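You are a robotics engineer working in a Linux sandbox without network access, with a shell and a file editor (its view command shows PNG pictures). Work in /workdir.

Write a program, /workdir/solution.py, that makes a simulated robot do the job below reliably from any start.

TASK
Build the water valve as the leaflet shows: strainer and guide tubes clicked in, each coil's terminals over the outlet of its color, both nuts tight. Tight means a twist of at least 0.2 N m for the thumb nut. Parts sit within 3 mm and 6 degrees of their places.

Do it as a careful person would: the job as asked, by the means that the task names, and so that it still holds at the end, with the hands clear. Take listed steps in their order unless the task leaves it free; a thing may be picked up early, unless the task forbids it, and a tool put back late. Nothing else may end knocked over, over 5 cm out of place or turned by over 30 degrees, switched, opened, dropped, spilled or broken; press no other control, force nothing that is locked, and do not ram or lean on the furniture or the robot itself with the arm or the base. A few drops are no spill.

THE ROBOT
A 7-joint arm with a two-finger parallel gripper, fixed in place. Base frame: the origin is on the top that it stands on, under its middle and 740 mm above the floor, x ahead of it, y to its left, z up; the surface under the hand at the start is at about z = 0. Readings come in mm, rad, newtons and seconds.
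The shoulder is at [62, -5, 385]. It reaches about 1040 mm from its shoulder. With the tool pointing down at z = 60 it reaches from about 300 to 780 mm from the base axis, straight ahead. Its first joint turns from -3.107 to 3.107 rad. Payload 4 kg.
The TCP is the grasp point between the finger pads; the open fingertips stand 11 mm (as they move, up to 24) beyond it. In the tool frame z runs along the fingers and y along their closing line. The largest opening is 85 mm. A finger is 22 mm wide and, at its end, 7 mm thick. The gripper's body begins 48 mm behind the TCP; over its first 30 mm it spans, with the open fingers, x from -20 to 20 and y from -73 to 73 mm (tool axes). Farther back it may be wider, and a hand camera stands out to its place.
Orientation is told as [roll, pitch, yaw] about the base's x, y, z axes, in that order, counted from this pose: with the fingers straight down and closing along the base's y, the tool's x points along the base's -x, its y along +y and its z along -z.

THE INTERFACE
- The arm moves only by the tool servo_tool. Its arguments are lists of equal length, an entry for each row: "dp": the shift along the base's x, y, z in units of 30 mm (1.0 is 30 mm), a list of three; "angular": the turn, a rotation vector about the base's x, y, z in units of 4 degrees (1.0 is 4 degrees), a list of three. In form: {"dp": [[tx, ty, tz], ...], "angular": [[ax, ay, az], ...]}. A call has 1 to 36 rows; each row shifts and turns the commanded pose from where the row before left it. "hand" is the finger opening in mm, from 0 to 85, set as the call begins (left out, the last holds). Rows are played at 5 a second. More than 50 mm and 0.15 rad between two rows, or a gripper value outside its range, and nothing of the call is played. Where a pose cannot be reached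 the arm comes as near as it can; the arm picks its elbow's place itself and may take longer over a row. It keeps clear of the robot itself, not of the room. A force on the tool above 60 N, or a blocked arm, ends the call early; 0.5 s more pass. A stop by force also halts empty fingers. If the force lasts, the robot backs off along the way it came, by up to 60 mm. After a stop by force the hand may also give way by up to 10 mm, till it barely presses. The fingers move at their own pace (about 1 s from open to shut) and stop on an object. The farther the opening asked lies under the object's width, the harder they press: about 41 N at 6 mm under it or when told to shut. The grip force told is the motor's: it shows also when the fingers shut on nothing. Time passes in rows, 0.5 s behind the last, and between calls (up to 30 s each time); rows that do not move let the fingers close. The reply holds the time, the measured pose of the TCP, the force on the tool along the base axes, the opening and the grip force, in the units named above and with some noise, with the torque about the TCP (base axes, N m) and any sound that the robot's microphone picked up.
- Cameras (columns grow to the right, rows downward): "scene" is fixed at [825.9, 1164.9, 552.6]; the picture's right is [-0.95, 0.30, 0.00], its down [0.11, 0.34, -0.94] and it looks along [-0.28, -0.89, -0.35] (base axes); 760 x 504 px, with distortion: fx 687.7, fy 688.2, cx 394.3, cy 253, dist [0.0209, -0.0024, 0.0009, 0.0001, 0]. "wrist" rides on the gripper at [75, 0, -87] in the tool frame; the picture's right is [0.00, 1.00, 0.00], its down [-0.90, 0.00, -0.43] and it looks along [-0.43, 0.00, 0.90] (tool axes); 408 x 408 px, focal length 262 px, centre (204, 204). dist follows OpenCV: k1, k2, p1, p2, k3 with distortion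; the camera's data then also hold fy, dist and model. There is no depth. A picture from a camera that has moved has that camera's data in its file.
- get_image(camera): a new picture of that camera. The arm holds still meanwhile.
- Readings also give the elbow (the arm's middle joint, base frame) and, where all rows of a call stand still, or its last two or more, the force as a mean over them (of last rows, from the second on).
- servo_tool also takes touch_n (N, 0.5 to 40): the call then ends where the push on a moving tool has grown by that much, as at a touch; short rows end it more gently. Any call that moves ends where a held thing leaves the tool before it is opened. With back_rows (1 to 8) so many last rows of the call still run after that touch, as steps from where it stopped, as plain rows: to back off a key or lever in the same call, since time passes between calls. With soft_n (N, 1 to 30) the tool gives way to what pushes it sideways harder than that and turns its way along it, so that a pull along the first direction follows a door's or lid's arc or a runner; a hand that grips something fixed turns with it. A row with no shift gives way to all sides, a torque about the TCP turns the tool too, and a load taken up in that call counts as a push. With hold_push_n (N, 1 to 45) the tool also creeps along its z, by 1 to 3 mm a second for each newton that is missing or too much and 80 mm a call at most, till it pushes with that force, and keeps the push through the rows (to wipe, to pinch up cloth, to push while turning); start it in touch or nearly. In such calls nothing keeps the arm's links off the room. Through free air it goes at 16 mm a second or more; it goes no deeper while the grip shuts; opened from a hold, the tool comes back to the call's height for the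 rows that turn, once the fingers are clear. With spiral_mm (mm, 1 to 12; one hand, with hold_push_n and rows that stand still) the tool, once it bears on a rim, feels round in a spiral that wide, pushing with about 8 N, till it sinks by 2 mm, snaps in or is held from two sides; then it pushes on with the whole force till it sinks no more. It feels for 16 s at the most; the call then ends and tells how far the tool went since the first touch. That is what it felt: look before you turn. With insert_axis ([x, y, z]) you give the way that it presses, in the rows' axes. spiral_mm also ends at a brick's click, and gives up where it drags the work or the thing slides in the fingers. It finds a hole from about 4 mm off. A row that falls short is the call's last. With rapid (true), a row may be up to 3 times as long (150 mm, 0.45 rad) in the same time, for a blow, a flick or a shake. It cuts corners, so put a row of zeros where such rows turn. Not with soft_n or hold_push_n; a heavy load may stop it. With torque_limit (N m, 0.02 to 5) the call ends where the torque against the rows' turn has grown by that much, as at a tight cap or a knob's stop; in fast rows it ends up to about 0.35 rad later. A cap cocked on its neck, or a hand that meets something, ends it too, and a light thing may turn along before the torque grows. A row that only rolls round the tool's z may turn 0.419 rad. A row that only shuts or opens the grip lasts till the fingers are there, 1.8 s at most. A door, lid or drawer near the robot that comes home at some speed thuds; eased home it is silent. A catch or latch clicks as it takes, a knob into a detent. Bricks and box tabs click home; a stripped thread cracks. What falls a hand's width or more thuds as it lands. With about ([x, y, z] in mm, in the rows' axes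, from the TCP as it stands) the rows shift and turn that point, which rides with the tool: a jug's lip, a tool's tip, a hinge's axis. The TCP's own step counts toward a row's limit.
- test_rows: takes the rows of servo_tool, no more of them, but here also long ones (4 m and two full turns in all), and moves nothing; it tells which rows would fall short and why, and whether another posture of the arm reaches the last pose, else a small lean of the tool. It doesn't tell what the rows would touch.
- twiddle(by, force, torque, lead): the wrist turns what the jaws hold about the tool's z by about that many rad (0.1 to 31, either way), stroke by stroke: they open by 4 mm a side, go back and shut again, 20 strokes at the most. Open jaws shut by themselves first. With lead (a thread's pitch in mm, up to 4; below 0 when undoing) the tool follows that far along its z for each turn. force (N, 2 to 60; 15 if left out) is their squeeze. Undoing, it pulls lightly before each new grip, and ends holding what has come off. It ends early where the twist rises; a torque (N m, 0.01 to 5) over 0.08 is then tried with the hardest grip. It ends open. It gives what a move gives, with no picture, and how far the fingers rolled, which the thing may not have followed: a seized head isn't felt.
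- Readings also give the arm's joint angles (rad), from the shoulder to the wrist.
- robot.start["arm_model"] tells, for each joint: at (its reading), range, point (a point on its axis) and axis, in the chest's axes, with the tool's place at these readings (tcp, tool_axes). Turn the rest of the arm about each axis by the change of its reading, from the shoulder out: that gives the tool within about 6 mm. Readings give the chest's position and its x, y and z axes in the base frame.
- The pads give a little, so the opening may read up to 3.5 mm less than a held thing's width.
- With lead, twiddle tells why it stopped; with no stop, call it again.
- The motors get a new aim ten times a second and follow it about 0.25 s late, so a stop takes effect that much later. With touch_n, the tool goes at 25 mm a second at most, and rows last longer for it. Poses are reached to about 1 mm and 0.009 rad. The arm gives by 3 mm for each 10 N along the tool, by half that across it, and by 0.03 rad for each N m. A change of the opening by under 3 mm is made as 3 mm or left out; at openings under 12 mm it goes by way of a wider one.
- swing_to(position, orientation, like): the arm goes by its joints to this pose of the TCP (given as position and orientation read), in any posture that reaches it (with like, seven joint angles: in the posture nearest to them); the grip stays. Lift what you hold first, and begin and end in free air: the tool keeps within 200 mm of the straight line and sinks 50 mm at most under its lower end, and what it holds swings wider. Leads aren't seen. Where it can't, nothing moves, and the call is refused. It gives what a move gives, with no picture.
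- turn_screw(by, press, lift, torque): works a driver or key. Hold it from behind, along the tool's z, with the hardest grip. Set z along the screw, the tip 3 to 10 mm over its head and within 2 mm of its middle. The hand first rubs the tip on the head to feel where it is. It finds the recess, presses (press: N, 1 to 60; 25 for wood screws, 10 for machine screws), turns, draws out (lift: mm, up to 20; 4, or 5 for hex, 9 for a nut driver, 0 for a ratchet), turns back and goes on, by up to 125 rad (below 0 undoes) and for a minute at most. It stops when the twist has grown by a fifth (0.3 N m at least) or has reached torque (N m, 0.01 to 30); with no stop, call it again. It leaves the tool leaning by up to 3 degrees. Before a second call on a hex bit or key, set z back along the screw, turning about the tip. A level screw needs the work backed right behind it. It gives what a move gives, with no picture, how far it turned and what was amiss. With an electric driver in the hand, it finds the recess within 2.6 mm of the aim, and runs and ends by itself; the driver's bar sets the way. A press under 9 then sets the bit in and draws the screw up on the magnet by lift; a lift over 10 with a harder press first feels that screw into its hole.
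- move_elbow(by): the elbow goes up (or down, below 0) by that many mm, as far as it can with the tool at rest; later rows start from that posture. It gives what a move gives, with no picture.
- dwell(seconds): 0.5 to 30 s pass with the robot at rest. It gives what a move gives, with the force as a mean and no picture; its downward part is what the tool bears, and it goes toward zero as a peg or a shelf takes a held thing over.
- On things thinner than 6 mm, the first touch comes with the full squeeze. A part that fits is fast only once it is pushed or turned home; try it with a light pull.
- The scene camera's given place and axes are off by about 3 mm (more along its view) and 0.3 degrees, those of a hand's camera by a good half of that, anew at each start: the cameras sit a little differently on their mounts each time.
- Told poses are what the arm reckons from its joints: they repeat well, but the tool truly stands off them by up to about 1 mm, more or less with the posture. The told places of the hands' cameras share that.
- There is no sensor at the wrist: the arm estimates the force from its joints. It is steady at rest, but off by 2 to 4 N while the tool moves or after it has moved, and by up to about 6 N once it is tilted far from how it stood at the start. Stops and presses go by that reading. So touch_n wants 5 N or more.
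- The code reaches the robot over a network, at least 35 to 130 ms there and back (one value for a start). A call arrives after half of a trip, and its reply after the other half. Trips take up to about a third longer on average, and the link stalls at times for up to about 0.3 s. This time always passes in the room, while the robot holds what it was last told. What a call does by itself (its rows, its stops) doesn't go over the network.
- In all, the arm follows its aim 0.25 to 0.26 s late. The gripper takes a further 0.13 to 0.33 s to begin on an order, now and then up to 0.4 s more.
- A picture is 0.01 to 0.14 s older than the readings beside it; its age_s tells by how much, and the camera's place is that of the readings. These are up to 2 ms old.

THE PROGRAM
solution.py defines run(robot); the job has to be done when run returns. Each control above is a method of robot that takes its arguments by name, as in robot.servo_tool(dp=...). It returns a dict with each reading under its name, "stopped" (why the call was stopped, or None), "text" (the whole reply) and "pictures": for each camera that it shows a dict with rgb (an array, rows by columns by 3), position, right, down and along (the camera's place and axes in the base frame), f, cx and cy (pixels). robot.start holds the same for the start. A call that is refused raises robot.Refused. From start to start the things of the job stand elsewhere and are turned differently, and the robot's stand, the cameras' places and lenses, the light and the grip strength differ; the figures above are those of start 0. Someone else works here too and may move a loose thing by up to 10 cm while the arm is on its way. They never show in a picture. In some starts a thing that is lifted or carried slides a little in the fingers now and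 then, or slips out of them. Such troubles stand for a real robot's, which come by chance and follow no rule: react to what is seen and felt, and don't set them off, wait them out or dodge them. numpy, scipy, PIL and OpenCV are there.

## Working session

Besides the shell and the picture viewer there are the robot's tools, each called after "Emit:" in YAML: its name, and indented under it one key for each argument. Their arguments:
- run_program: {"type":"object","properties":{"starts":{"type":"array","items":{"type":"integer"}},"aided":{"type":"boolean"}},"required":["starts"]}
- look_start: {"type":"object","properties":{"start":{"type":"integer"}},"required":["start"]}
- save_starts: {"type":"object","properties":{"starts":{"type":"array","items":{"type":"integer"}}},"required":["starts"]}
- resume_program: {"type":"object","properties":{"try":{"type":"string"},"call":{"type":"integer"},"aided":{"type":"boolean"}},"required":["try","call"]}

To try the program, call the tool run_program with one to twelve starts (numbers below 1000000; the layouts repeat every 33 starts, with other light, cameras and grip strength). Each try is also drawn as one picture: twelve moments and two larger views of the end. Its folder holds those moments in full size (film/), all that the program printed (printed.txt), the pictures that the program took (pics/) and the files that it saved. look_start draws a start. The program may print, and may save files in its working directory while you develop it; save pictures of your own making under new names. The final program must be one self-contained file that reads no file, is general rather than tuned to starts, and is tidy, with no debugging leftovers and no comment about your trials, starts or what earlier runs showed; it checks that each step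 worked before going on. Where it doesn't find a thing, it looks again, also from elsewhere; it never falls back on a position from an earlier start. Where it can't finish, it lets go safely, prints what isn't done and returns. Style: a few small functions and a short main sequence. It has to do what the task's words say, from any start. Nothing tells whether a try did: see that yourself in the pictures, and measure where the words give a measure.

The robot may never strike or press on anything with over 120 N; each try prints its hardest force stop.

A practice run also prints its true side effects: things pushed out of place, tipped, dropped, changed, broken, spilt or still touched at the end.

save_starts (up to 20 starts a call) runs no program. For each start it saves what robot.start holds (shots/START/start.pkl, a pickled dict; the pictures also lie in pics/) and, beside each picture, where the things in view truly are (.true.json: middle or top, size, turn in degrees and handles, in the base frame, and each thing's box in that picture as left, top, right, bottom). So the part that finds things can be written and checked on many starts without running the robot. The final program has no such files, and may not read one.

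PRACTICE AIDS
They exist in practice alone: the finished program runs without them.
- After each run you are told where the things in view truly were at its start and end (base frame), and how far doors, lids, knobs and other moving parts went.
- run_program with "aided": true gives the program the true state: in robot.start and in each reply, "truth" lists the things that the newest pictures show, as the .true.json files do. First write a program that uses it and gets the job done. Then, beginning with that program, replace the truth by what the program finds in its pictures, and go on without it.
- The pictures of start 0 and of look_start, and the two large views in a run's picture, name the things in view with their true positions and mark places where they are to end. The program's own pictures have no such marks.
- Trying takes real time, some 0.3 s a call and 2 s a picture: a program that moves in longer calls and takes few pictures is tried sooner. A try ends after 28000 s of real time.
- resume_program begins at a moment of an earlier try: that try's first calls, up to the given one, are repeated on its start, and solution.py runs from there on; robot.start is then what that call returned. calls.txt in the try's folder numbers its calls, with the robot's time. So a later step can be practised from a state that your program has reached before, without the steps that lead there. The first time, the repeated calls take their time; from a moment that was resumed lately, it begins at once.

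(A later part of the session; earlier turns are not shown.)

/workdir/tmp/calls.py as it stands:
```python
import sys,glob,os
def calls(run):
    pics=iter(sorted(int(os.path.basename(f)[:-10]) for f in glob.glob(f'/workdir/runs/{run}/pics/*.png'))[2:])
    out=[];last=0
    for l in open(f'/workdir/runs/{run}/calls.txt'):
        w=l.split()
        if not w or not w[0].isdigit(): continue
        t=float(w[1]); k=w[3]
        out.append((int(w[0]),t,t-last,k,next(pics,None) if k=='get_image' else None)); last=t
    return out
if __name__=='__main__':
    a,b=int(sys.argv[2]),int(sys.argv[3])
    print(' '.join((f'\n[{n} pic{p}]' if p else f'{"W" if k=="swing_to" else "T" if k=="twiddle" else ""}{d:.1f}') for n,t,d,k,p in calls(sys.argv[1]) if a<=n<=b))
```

Emit:
run_program:
  starts: [1100,1101,1102,1103,1104,1105,1106,1107,1108,1128,1164,1181]

```text
start 1100: the program ran to its end; ended at 1129 s after 378 calls; force stops 0; side effects: none; picture: runs/053_start1100/film.png
truly, at the start (base frame, mm): diaphragm middle [544.0, -183.0, 8.0], turned -159.0 degrees; valve plunger middle [511.0, -224.0, 17.0], turned -105.0 degrees; blue coil middle [120.0, -340.0, 14.0], turned 119.0 degrees; diaphragm middle [236.0, -179.0, 8.0], turned -176.0 degrees; valve plunger middle [787.0, -412.0, 17.0], turned 43.0 degrees; green coil middle [-19.0, -337.0, 14.0], turned 143.0 degrees; diaphragm middle [618.0, -411.0, 8.0], turned 171.0 degrees; valve plunger middle [488.0, -385.0, 17.0], turned 139.0 degrees; brown coil middle [275.0, -415.0, 14.0], turned -3.0 degrees; coil yoke middle [64.0, -270.0, 7.0], turned -178.0 degrees; guide tube middle [684.0, -529.0, 12.0], turned 143.0 degrees; guide tube middle [408.0, -110.0, 12.0], turned 37.0 degrees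; guide tube middle [753.0, -185.0, 12.0], turned -106.0 degrees; thumb nut middle [155.0, -407.0, 9.0], turned -76.0 degrees; thumb nut middle [74.0, -474.0, 9.0], turned -131.0 degrees; inlet strainer middle [793.0, -321.0, 14.0], turned -49.0 degrees
truly, at the end (base frame, mm): blue coil middle [396.0, -292.0, 62.0], turned 180.0 degrees; green coil middle [350.0, -292.0, 62.0], turned -179.0 degrees; brown coil middle [304.0, -292.0, 62.0], turned 179.0 degrees; coil yoke middle [349.0, -295.0, 83.0], turned 180.0 degrees; guide tube middle [350.0, -295.0, 58.0], turned 79.0 degrees; guide tube middle [396.0, -295.0, 58.0], turned 48.0 degrees; guide tube middle [304.0, -295.0, 58.0], turned -71.0 degrees; thumb nut middle [434.0, -295.0, 88.0], turned -20.0 degrees; thumb nut middle [266.0, -295.0, 88.0], turned -110.0 degrees; inlet strainer middle [350.0, -347.0, 37.0], turned -90.0 degrees; leaflet middle [382.0, -579.0, 133.0], turned 179.0 degrees; plunger holder middle [620.0, -335.0, 8.0], turned 180.0 degrees
the diaphragm slipped out of the fingers
the valve is built

start 1101: the program ran to its end; ended at 1175 s after 244 calls; force stops 0; side effects: none; picture: runs/053_start1101/film.png
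truly, at the start (base frame, mm): diaphragm middle [190.0, 264.0, 8.0], turned 142.0 degrees; valve plunger middle [151.0, 613.0, 17.0], turned 179.0 degrees; blue coil middle [348.0, 0.0, 14.0], turned 162.0 degrees; diaphragm middle [275.0, 414.0, 8.0], turned -90.0 degrees; valve plunger middle [282.0, 326.0, 20.0], turned 57.0 degrees; green coil middle [385.0, 77.0, 14.0], turned -18.0 degrees; diaphragm middle [218.0, 674.0, 8.0], turned 168.0 degrees; valve plunger middle [498.0, 572.0, 17.0], turned -136.0 degrees; brown coil middle [172.0, 103.0, 14.0], turned -69.0 degrees; coil yoke middle [507.0, -41.0, 7.0], turned -36.0 degrees; guide tube middle [253.0, 590.0, 12.0], turned 142.0 degrees; guide tube middle [403.0, 245.0, 12.0], turned 40.0 degrees; guide tube middle [421.0, 665.0, 12.0], turned -126.0 degrees; thumb nut middle [277.0, 73.0, 9.0], turned -21.0 degrees; thumb nut middle [158.0, -49.0, 9.0], turned 125.0 degrees; inlet strainer middle [385.0, 356.0, 14.0], turned 53.0 degrees
truly, at the end (base frame, mm): diaphragm middle [295.0, 296.0, 38.0], turned 125.0 degrees; valve plunger middle [151.0, 613.0, 17.0], turned 179.0 degrees; blue coil middle [348.0, 0.0, 14.0], turned 162.0 degrees; diaphragm middle [14.0, 208.0, 8.0], turned -143.0 degrees; valve plunger middle [282.0, 326.0, 20.0], turned 57.0 degrees; green coil middle [385.0, 77.0, 14.0], turned -18.0 degrees; diaphragm middle [295.0, 249.0, 38.0], turned 110.0 degrees; valve plunger middle [498.0, 572.0, 17.0], turned -136.0 degrees; brown coil middle [172.0, 103.0, 14.0], turned -69.0 degrees; coil yoke middle [507.0, -41.0, 7.0], turned -36.0 degrees; guide tube middle [253.0, 590.0, 12.0], turned 142.0 degrees; guide tube middle [403.0, 245.0, 12.0], turned 40.0 degrees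; guide tube middle [421.0, 665.0, 12.0], turned -126.0 degrees; thumb nut middle [277.0, 73.0, 9.0], turned -21.0 degrees; thumb nut middle [158.0, -49.0, 9.0], turned 125.0 degrees; inlet strainer middle [347.0, 250.0, 37.0], turned 46.0 degrees
the diaphragm slipped out of the fingers
there is no way to get at the diaphragm
there is no way to get at the diaphragm
there is no way to get at the diaphragm
there is no way to get at the diaphragm
there is no way to get at the diaphragm
there is no way to get at the diaphragm
there is no way to get at the diaphragm
there is no way to get at the diaphragm
there is no way to get at the diaphragm
there is no way to get at the diaphragm
there is no way to get at the diaphragm
there is no way to get at the diaphragm
there is no way to get at the diaphragm
there is no way to get at the diaphragm
there is no way to get at the diaphragm
there is no way to get at the diaphragm
there is no way to get at the diaphragm
there is no way to get at the diaphragm
there is no way to get at the diaphragm
there is no way to get at the diaphragm
stopping: the diaphragm could not be fitted
not done: diaphragm, plunger, plunger, plunger, tube, tube, tube, blue coil, green coil, brown coil, yoke, nut, nut

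start 1102: the program ran to its end; ended at 1088 s after 374 calls; force stops 0; side effects: none; picture: runs/053_start1102/film.png
truly, at the start (base frame, mm): diaphragm middle [624.0, 51.0, 8.0], turned 134.0 degrees; valve plunger middle [588.0, 208.0, 17.0], turned 56.0 degrees; blue coil middle [429.0, -260.0, 14.0], turned 172.0 degrees; diaphragm middle [558.0, 252.0, 8.0], turned 89.0 degrees; valve plunger middle [584.0, 106.0, 17.0], turned 123.0 degrees; green coil middle [306.0, -362.0, 14.0], turned 48.0 degrees; diaphragm middle [661.0, 371.0, 8.0], turned 63.0 degrees; valve plunger middle [375.0, 110.0, 17.0], turned 135.0 degrees; brown coil middle [419.0, 156.0, 14.0], turned 178.0 degrees; coil yoke middle [283.0, -172.0, 7.0], turned -102.0 degrees; guide tube middle [777.0, 313.0, 12.0], turned 0.0 degrees; guide tube middle [878.0, 60.0, 12.0], turned 135.0 degrees; guide tube middle [811.0, 126.0, 12.0], turned -174.0 degrees; thumb nut middle [380.0, -348.0, 9.0], turned 148.0 degrees; thumb nut middle [480.0, -119.0, 9.0], turned 148.0 degrees; inlet strainer middle [371.0, -1.0, 17.0], turned -155.0 degrees
truly, at the end (base frame, mm): blue coil middle [486.0, 74.0, 62.0], turned -132.0 degrees; green coil middle [453.0, 42.0, 62.0], turned -134.0 degrees; brown coil middle [422.0, 9.0, 62.0], turned -135.0 degrees; coil yoke middle [456.0, 40.0, 83.0], turned -135.0 degrees; guide tube middle [489.0, 72.0, 58.0], turned -36.0 degrees; guide tube middle [424.0, 7.0, 58.0], turned 123.0 degrees; guide tube middle [456.0, 39.0, 58.0], turned 112.0 degrees; thumb nut middle [397.0, -20.0, 88.0], turned -159.0 degrees; thumb nut middle [515.0, 98.0, 88.0], turned 143.0 degrees; inlet strainer middle [493.0, 2.0, 37.0], turned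 -159.0 degrees; leaflet middle [675.0, -143.0, 133.0], turned -138.0 degrees; plunger holder middle [675.0, 202.0, 8.0], turned -135.0 degrees
the nut slipped out of the fingers
the valve is built

start 1103: the program ran to its end; ended at 1180 s after 389 calls; force stops 0; side effects: none; picture: runs/053_start1103/film.png
truly, at the start (base frame, mm): diaphragm middle [536.0, -208.0, 8.0], turned -87.0 degrees; valve plunger middle [589.0, -210.0, 17.0], turned 9.0 degrees; blue coil middle [311.0, -150.0, 14.0], turned -39.0 degrees; diaphragm middle [546.0, -134.0, 8.0], turned -128.0 degrees; valve plunger middle [416.0, -383.0, 17.0], turned -72.0 degrees; diaphragm middle [564.0, -395.0, 8.0], turned -123.0 degrees; valve plunger middle [487.0, -209.0, 17.0], turned -132.0 degrees; brown coil middle [242.0, -89.0, 14.0], turned 161.0 degrees; coil yoke middle [16.0, -264.0, 7.0], turned 164.0 degrees; guide tube middle [546.0, -561.0, 12.0], turned -134.0 degrees; guide tube middle [352.0, -350.0, 12.0], turned 44.0 degrees; guide tube middle [417.0, -196.0, 12.0], turned 48.0 degrees; thumb nut middle [8.0, -339.0, 9.0], turned -65.0 degrees; thumb nut middle [-155.0, -218.0, 9.0], turned 80.0 degrees; inlet strainer middle [452.0, -73.0, 14.0], turned 159.0 degrees; leaflet middle [247.0, -523.0, 133.0], turned -177.0 degrees
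truly, at the end (base frame, mm): blue coil middle [296.0, -242.0, 62.0], turned 179.0 degrees; green coil middle [250.0, -242.0, 62.0], turned 177.0 degrees; brown coil middle [204.0, -242.0, 62.0], turned 179.0 degrees; coil yoke middle [250.0, -245.0, 83.0], turned -180.0 degrees; guide tube middle [204.0, -245.0, 58.0], turned -109.0 degrees; guide tube middle [250.0, -245.0, 58.0], turned 93.0 degrees; guide tube middle [296.0, -245.0, 58.0], turned -45.0 degrees; thumb nut middle [334.0, -245.0, 88.0], turned -27.0 degrees; thumb nut middle [166.0, -245.0, 88.0], turned -166.0 degrees; inlet strainer middle [250.0, -297.0, 37.0], turned 120.0 degrees; leaflet middle [247.0, -523.0, 133.0], turned -177.0 degrees; plunger holder middle [520.0, -285.0, 8.0], turned 180.0 degrees
the plunger slipped out of the fingers
the valve is built

start 1104: the program ran to its end; ended at 1572 s after 567 calls; force stops 0; side effects: none; picture: runs/053_start1104/film.png
truly, at the start (base frame, mm): diaphragm middle [844.0, 171.0, 8.0], turned -30.0 degrees; valve plunger middle [505.0, 370.0, 17.0], turned 109.0 degrees; blue coil middle [354.0, -99.0, 14.0], turned 63.0 degrees; diaphragm middle [334.0, 139.0, 8.0], turned 133.0 degrees; valve plunger middle [703.0, 156.0, 5.0], turned -139.0 degrees; green coil middle [341.0, -232.0, 14.0], turned 56.0 degrees; diaphragm middle [575.0, 249.0, 8.0], turned -128.0 degrees; valve plunger middle [564.0, 342.0, 17.0], turned 161.0 degrees; brown coil middle [400.0, -150.0, 14.0], turned -178.0 degrees; coil yoke middle [243.0, -201.0, 7.0], turned -156.0 degrees; guide tube middle [599.0, 13.0, 12.0], turned 138.0 degrees; guide tube middle [775.0, 312.0, 12.0], turned 72.0 degrees; guide tube middle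 [768.0, 20.0, 12.0], turned -136.0 degrees; thumb nut middle [533.0, -14.0, 9.0], turned -12.0 degrees; thumb nut middle [495.0, -87.0, 9.0], turned -54.0 degrees; inlet strainer middle [820.0, 35.0, 14.0], turned 135.0 degrees
truly, at the end (base frame, mm): blue coil middle [486.0, 74.0, 62.0], turned -134.0 degrees; green coil middle [454.0, 42.0, 62.0], turned -134.0 degrees; brown coil middle [422.0, 9.0, 62.0], turned -135.0 degrees; coil yoke middle [456.0, 40.0, 83.0], turned -135.0 degrees; guide tube middle [489.0, 72.0, 58.0], turned 100.0 degrees; guide tube middle [424.0, 7.0, 58.0], turned 140.0 degrees; guide tube middle [456.0, 39.0, 58.0], turned 148.0 degrees; thumb nut middle [515.0, 98.0, 88.0], turned 15.0 degrees; thumb nut middle [397.0, -20.0, 88.0], turned -56.0 degrees; inlet strainer middle [493.0, 2.0, 37.0], turned -108.0 degrees; leaflet middle [601.0, -188.0, 133.0], turned -137.0 degrees; plunger holder middle [670.0, 195.0, 8.0], turned -136.0 degrees
the strainer slipped out of the fingers
the diaphragm slipped out of the fingers
the plunger slipped out of the fingers
the plunger slipped out of the fingers
the plunger is not where it was seen
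the plunger slipped out of the fingers
the tube slipped out of the fingers
the tube is not where it was seen
the valve is built

start 1105: the program ran to its end; ended at 1123 s after 404 calls; force stops 0; side effects: none; picture: runs/053_start1105/film.png
truly, at the start (base frame, mm): diaphragm middle [700.0, 96.0, 8.0], turned 71.0 degrees; valve plunger middle [618.0, 251.0, 22.0], turned -39.0 degrees; blue coil middle [288.0, -145.0, 14.0], turned -86.0 degrees; diaphragm middle [369.0, 282.0, 8.0], turned 32.0 degrees; valve plunger middle [564.0, 140.0, 17.0], turned 40.0 degrees; green coil middle [219.0, -180.0, 14.0], turned -78.0 degrees; diaphragm middle [409.0, 188.0, 8.0], turned 123.0 degrees; valve plunger middle [302.0, 121.0, 17.0], turned -48.0 degrees; brown coil middle [449.0, -101.0, 14.0], turned -29.0 degrees; coil yoke middle [270.0, -367.0, 7.0], turned -116.0 degrees; guide tube middle [268.0, 197.0, 12.0], turned -104.0 degrees; guide tube middle [587.0, 56.0, 12.0], turned 35.0 degrees; guide tube middle [532.0, 283.0, 12.0], turned -77.0 degrees; thumb nut middle [494.0, -12.0, 9.0], turned -176.0 degrees; thumb nut middle [320.0, -208.0, 9.0], turned -33.0 degrees; inlet strainer middle [512.0, 103.0, 14.0], turned -64.0 degrees
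truly, at the end (base frame, mm): blue coil middle [415.0, 74.0, 62.0], turned -135.0 degrees; green coil middle [383.0, 41.0, 62.0], turned -136.0 degrees; brown coil middle [351.0, 9.0, 62.0], turned -135.0 degrees; coil yoke middle [385.0, 40.0, 83.0], turned 45.0 degrees; guide tube middle [353.0, 7.0, 58.0], turned 106.0 degrees; guide tube middle [418.0, 72.0, 58.0], turned -4.0 degrees; guide tube middle [385.0, 39.0, 58.0], turned -148.0 degrees; thumb nut middle [445.0, 98.0, 88.0], turned 166.0 degrees; thumb nut middle [326.0, -20.0, 88.0], turned 6.0 degrees; inlet strainer middle [422.0, 2.0, 37.0], turned -72.0 degrees; leaflet middle [586.0, -161.0, 133.0], turned -135.0 degrees
the brown coil is not where it was seen
the yoke slipped out of the fingers
the valve is built

start 1106: the program ran to its end; ended at 1341 s after 487 calls; force stops 0; side effects: none; picture: runs/053_start1106/film.png
truly, at the start (base frame, mm): diaphragm middle [469.0, -179.0, 8.0], turned -100.0 degrees; valve plunger middle [471.0, -134.0, 17.0], turned -2.0 degrees; blue coil middle [156.0, -407.0, 14.0], turned 76.0 degrees; diaphragm middle [498.0, -253.0, 8.0], turned -68.0 degrees; valve plunger middle [207.0, -329.0, 20.0], turned -105.0 degrees; green coil middle [-53.0, -411.0, 14.0], turned -91.0 degrees; diaphragm middle [265.0, -206.0, 8.0], turned -2.0 degrees; valve plunger middle [547.0, -160.0, 17.0], turned 55.0 degrees; brown coil middle [26.0, -324.0, 14.0], turned -175.0 degrees; coil yoke middle [7.0, -234.0, 7.0], turned -12.0 degrees; guide tube middle [353.0, -355.0, 14.0], turned -154.0 degrees; guide tube middle [674.0, -441.0, 12.0], turned 104.0 degrees; guide tube middle [424.0, -397.0, 12.0], turned -111.0 degrees;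 thumb nut middle [282.0, -399.0, 9.0], turned -98.0 degrees; thumb nut middle [231.0, -418.0, 9.0], turned 71.0 degrees; inlet strainer middle [634.0, -348.0, 12.0], turned 106.0 degrees
truly, at the end (base frame, mm): blue coil middle [296.0, -292.0, 62.0], turned -180.0 degrees; green coil middle [250.0, -292.0, 62.0], turned -180.0 degrees; brown coil middle [204.0, -292.0, 62.0], turned 180.0 degrees; coil yoke middle [249.0, -295.0, 83.0], turned 0.0 degrees; guide tube middle [296.0, -295.0, 58.0], turned 90.0 degrees; guide tube middle [204.0, -295.0, 58.0], turned 45.0 degrees; guide tube middle [250.0, -295.0, 58.0], turned -3.0 degrees; thumb nut middle [334.0, -295.0, 88.0], turned -88.0 degrees; thumb nut middle [166.0, -295.0, 88.0], turned -3.0 degrees; inlet strainer middle [250.0, -347.0, 37.0], turned -70.0 degrees; leaflet middle [287.0, -561.0, 133.0], turned -177.0 degrees; plunger holder middle [520.0, -335.0, 8.0], turned 180.0 degrees
the strainer slipped out of the fingers
the tube slipped out of the fingers
the tube is not where it was seen
the tube slipped out of the fingers
the valve is built

start 1107: the program ran to its end; ended at 1230 s after 409 calls; force stops 0; side effects: none; picture: runs/053_start1107/film.png
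truly, at the start (base frame, mm): diaphragm middle [831.0, 199.0, 8.0], turned -111.0 degrees; valve plunger middle [629.0, 374.0, 17.0], turned 44.0 degrees; blue coil middle [201.0, -108.0, 14.0], turned -94.0 degrees; diaphragm middle [450.0, 285.0, 8.0], turned 140.0 degrees; valve plunger middle [656.0, 192.0, 17.0], turned -57.0 degrees; green coil middle [554.0, -45.0, 14.0], turned -155.0 degrees; diaphragm middle [755.0, 156.0, 8.0], turned -9.0 degrees; valve plunger middle [530.0, 277.0, 17.0], turned 94.0 degrees; brown coil middle [515.0, -244.0, 14.0], turned -125.0 degrees; coil yoke middle [387.0, -115.0, 7.0], turned -162.0 degrees; guide tube middle [635.0, 472.0, 12.0], turned -24.0 degrees; guide tube middle [435.0, 215.0, 12.0], turned 23.0 degrees; guide tube middle [702.0, 336.0, 12.0], turned 116.0 degrees; thumb nut middle [331.0, -277.0, 9.0], turned 173.0 degrees; thumb nut middle [464.0, 0.0, 9.0], turned -18.0 degrees; inlet strainer middle [701.0, 134.0, 14.0], turned -126.0 degrees
truly, at the end (base frame, mm): blue coil middle [557.0, 145.0, 62.0], turned -135.0 degrees; green coil middle [524.0, 113.0, 62.0], turned -135.0 degrees; brown coil middle [492.0, 79.0, 62.0], turned -136.0 degrees; coil yoke middle [527.0, 110.0, 83.0], turned -135.0 degrees; guide tube middle [494.0, 77.0, 58.0], turned -12.0 degrees; guide tube middle [559.0, 142.0, 58.0], turned -3.0 degrees; guide tube middle [527.0, 110.0, 58.0], turned 105.0 degrees; thumb nut middle [467.0, 50.0, 88.0], turned -104.0 degrees; thumb nut middle [586.0, 169.0, 88.0], turned 4.0 degrees; inlet strainer middle [564.0, 73.0, 37.0], turned -131.0 degrees; leaflet middle [734.0, -74.0, 133.0], turned -133.0 degrees; plunger holder middle [746.0, 272.0, 8.0], turned -135.0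 degrees
the green coil slipped out of the fingers
the blue coil does not sit right
the valve is built

start 1108: the program ran to its end; ended at 1198 s after 417 calls; force stops 0; side effects: none; picture: runs/053_start1108/film.png
truly, at the start (base frame, mm): diaphragm middle [468.0, 196.0, 8.0], turned 56.0 degrees; valve plunger middle [376.0, -189.0, 17.0], turned -175.0 degrees; blue coil middle [874.0, -227.0, 14.0], turned 108.0 degrees; diaphragm middle [370.0, 293.0, 8.0], turned 47.0 degrees; valve plunger middle [353.0, -31.0, 5.0], turned 41.0 degrees; green coil middle [765.0, -421.0, 14.0], turned 68.0 degrees; diaphragm middle [575.0, -21.0, 8.0], turned 100.0 degrees; valve plunger middle [386.0, -76.0, 17.0], turned 135.0 degrees; brown coil middle [670.0, -87.0, 14.0], turned 168.0 degrees; coil yoke middle [729.0, -301.0, 7.0], turned 70.0 degrees; guide tube middle [409.0, -137.0, 12.0], turned -77.0 degrees; guide tube middle [425.0, 15.0, 12.0], turned -139.0 degrees; guide tube middle [450.0, 86.0, 12.0], turned -86.0 degrees; thumb nut middle [623.0, -52.0, 9.0], turned -92.0 degrees; thumb nut middle [656.0, -201.0, 9.0], turned 98.0 degrees; inlet strainer middle [361.0, 167.0, 14.0], turned 140.0 degrees
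truly, at the end (base frame, mm): blue coil middle [492.0, -80.0, 62.0], turned -45.0 degrees; green coil middle [525.0, -112.0, 62.0], turned -45.0 degrees; brown coil middle [557.0, -145.0, 62.0], turned -44.0 degrees; coil yoke middle [528.0, -110.0, 83.0], turned 135.0 degrees; guide tube middle [494.0, -77.0, 58.0], turned -91.0 degrees; guide tube middle [527.0, -110.0, 58.0], turned 105.0 degrees; guide tube middle [559.0, -142.0, 58.0], turned 88.0 degrees; thumb nut middle [467.0, -50.0, 88.0], turned -101.0 degrees; thumb nut middle [586.0, -169.0, 88.0], turned 75.0 degrees; inlet strainer middle [564.0, -73.0, 37.0], turned 93.0 degrees; leaflet middle [720.0, 91.0, 133.0], turned -46.0 degrees; plunger holder middle [262.0, 45.0, 8.0], turned -48.0 degrees
the fingers did not close on the plunger
the valve is built

start 1128: the program ran to its end; ended at 1190 s after 383 calls; force stops 0; side effects: none; picture: runs/053_start1128/film.png
truly, at the start (base frame, mm): diaphragm middle [621.0, -446.0, 8.0], turned -85.0 degrees; valve plunger middle [347.0, -339.0, 20.0], turned 22.0 degrees; blue coil middle [-61.0, -256.0, 14.0], turned -57.0 degrees; diaphragm middle [498.0, -160.0, 8.0], turned -81.0 degrees; valve plunger middle [320.0, -350.0, 20.0], turned 104.0 degrees; green coil middle [240.0, -179.0, 14.0], turned -58.0 degrees; diaphragm middle [732.0, -358.0, 8.0], turned 80.0 degrees; valve plunger middle [769.0, -270.0, 17.0], turned -130.0 degrees; brown coil middle [-116.0, -457.0, 14.0], turned -42.0 degrees; coil yoke middle [83.0, -250.0, 7.0], turned -178.0 degrees; guide tube middle [303.0, -113.0, 12.0], turned -51.0 degrees; guide tube middle [476.0, -260.0, 12.0], turned 59.0 degrees; guide tube middle [477.0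, -399.0, 12.0], turned 102.0 degrees; thumb nut middle [-75.0, -371.0, 9.0], turned -137.0 degrees; thumb nut middle [369.0, -454.0, 9.0], turned 94.0 degrees; inlet strainer middle [718.0, -219.0, 14.0], turned -179.0 degrees
truly, at the end (base frame, mm): blue coil middle [347.0, -291.0, 62.0], turned 179.0 degrees; green coil middle [300.0, -292.0, 62.0], turned 180.0 degrees; brown coil middle [254.0, -291.0, 62.0], turned 180.0 degrees; coil yoke middle [299.0, -295.0, 83.0], turned -180.0 degrees; guide tube middle [346.0, -295.0, 58.0], turned -89.0 degrees; guide tube middle [300.0, -295.0, 58.0], turned 31.0 degrees; guide tube middle [254.0, -295.0, 58.0], turned 45.0 degrees; thumb nut middle [216.0, -295.0, 88.0], turned -67.0 degrees; thumb nut middle [384.0, -295.0, 88.0], turned 106.0 degrees; inlet strainer middle [300.0, -347.0, 37.0], turned 91.0 degrees; leaflet middle [267.0, -586.0, 133.0], turned 179.0 degrees; plunger holder middle [570.0, -335.0, 8.0], turned 180.0 degrees
the valve is built

start 1164: the program ran to its end; ended at 1238 s after 476 calls; force stops 0; side effects: none; picture: runs/053_start1164/film.png
truly, at the start (base frame, mm): diaphragm middle [809.0, 127.0, 8.0], turned 152.0 degrees; valve plunger middle [382.0, 176.0, 17.0], turned -54.0 degrees; blue coil middle [329.0, -130.0, 14.0], turned 128.0 degrees; diaphragm middle [553.0, 353.0, 8.0], turned 93.0 degrees; valve plunger middle [290.0, -24.0, 20.0], turned -113.0 degrees; green coil middle [267.0, -185.0, 14.0], turned -3.0 degrees; diaphragm middle [336.0, 356.0, 8.0], turned 14.0 degrees; valve plunger middle [683.0, 77.0, 17.0], turned 178.0 degrees; brown coil middle [216.0, 140.0, 14.0], turned -118.0 degrees; coil yoke middle [55.0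, -254.0, 7.0], turned 177.0 degrees; guide tube middle [640.0, 328.0, 12.0], turned 30.0 degrees; guide tube middle [449.0, 224.0, 12.0], turned -71.0 degrees; guide tube middle [658.0, 196.0, 12.0], turned 179.0 degrees; thumb nut middle [430.0, -64.0, 9.0], turned 57.0 degrees; thumb nut middle [150.0, -99.0, 9.0], turned -152.0 degrees; inlet strainer middle [505.0, 323.0, 14.0], turned 124.0 degrees
truly, at the end (base frame, mm): blue coil middle [345.0, 74.0, 62.0], turned -135.0 degrees; green coil middle [313.0, 42.0, 62.0], turned -136.0 degrees; brown coil middle [280.0, 9.0, 62.0], turned -135.0 degrees; coil yoke middle [315.0, 40.0, 83.0], turned 45.0 degrees; guide tube middle [282.0, 6.0, 58.0], turned -38.0 degrees; guide tube middle [347.0, 72.0, 58.0], turned 116.0 degrees; guide tube middle [315.0, 39.0, 58.0], turned 158.0 degrees; thumb nut middle [374.0, 98.0, 88.0], turned 32.0 degrees; thumb nut middle [255.0, -20.0, 88.0], turned -134.0 degrees; inlet strainer middle [351.0, 2.0, 37.0], turned 71.0 degrees; leaflet middle [518.0, -174.0, 133.0], turned -135.0 degrees; plunger holder middle [534.0, 202.0, 8.0], turned -135.0 degrees
the fingers did not close on the brown coil
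the yoke slipped out of the fingers
the valve is built

start 1181: the program ran to its end; ended at 1257 s after 494 calls; force stops 0; side effects: none; picture: runs/053_start1181/film.png
truly, at the start (base frame, mm): diaphragm middle [482.0, 61.0, 8.0], turned 60.0 degrees; valve plunger middle [622.0, 114.0, 17.0], turned 106.0 degrees; blue coil middle [308.0, 247.0, 14.0], turned -35.0 degrees; diaphragm middle [289.0, 351.0, 8.0], turned 44.0 degrees; valve plunger middle [413.0, 67.0, 20.0], turned 128.0 degrees; green coil middle [256.0, -253.0, 14.0], turned -139.0 degrees; diaphragm middle [681.0, 179.0, 8.0], turned -169.0 degrees; valve plunger middle [479.0, 310.0, 17.0], turned -148.0 degrees; brown coil middle [222.0, -42.0, 14.0], turned 124.0 degrees; coil yoke middle [114.0, -267.0, 7.0], turned -59.0 degrees; guide tube middle [684.0, 375.0, 12.0], turned 79.0 degrees; guide tube middle [757.0, 40.0, 12.0], turned 92.0 degrees; guide tube middle [376.0, 215.0, 12.0], turned 67.0 degrees; thumb nut middle [310.0, -153.0, 9.0], turned -59.0 degrees; thumb nut middle [211.0, 79.0, 9.0], turned -166.0 degrees; inlet strainer middle [452.0, 171.0, 14.0], turned -13.0 degrees
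truly, at the end (base frame, mm): blue coil middle [380.0, 109.0, 62.0], turned -135.0 degrees; green coil middle [347.0, 77.0, 62.0], turned -136.0 degrees; brown coil middle [315.0, 45.0, 62.0], turned -133.0 degrees; coil yoke middle [349.0, 74.0, 83.0], turned 45.0 degrees; guide tube middle [317.0, 42.0, 58.0], turned 30.0 degrees; guide tube middle [350.0, 74.0, 58.0], turned 60.0 degrees; guide tube middle [383.0, 107.0, 58.0], turned 36.0 degrees; thumb nut middle [291.0, 15.0, 88.0], turned -46.0 degrees; thumb nut middle [409.0, 134.0, 88.0], turned -179.0 degrees; inlet strainer middle [387.0, 37.0, 37.0], turned -37.0 degrees; leaflet middle [512.0, -159.0, 133.0], turned -135.0 degrees; plunger holder middle [569.0, 237.0, 8.0], turned -135.0 degrees
the yoke slipped out of the fingers
the valve is built
```

```bash
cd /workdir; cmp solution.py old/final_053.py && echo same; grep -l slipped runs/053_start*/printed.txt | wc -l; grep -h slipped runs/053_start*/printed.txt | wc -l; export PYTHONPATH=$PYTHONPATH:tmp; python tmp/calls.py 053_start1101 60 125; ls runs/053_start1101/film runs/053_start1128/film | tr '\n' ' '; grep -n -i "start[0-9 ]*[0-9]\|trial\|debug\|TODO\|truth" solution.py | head
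```

```text
same
10
17
1.1 2.2 1.4 2.9 
[64 pic80] 1.3 1.0 1.4 1.0 
[69 pic86] 2.3 W1.7 1.2 
[73 pic90] 1.2 2.1 2.1 3.9 
[78 pic96] 1.3 1.3 6.9 1.3 
[83 pic102] W8.5 1.4 
[86 pic105] W6.8 0.8 
[89 pic109] W6.6 0.8 
[92 pic112] W6.2 0.7 
[95 pic116] W9.1 0.9 
[98 pic119] W3.1 0.8 
[101 pic123] W5.9 W3.7 0.8 
[105 pic127] W5.7 0.7 
[108 pic131] W7.7 0.7 
[111 pic134] W6.3 0.7 
[114 pic138] W11.3 0.8 
[117 pic141] W5.1 0.8 
[120 pic145] W9.9 0.9 
[123 pic148] W9.6 0.8
runs/053_start1101/film: 00_0s.png 01_67s.png 02_108s.png 03_147s.png 04_184s.png 05_241s.png 06_320s.png 07_408s.png 08_552s.png 09_691s.png 10_931s.png 11_1175s.png  runs/053_start1128/film: 00_0s.png 01_65s.png 02_124s.png 03_169s.png 04_211s.png 05_296s.png 06_370s.png 07_461s.png 08_573s.png 09_745s.png 10_972s.png 11_1190s.png 
```

View /workdir/runs/053_start1101/film.png

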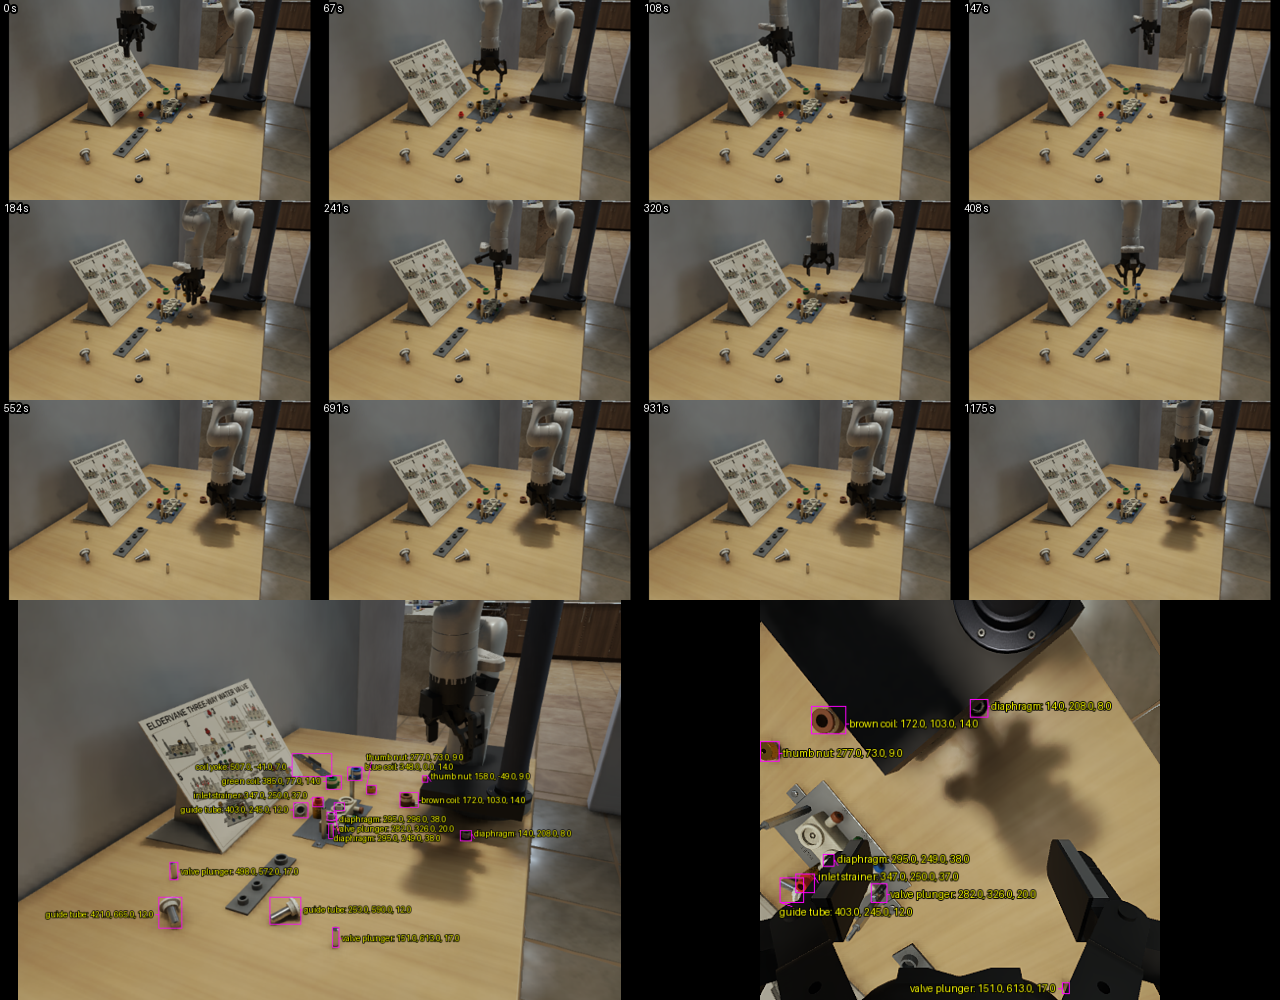

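View /workdir/runs/053_start1128/film.png

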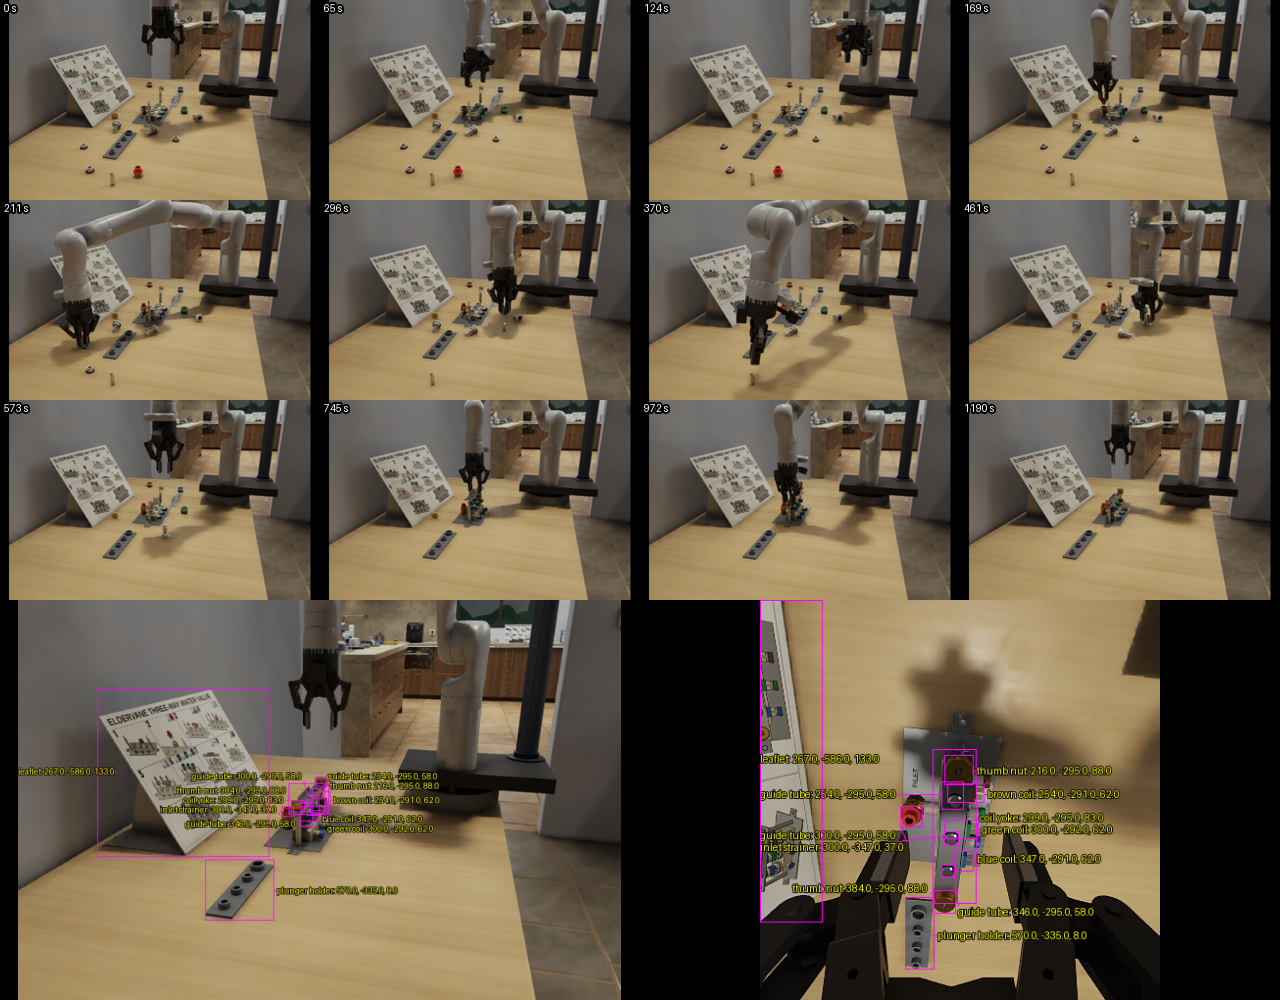

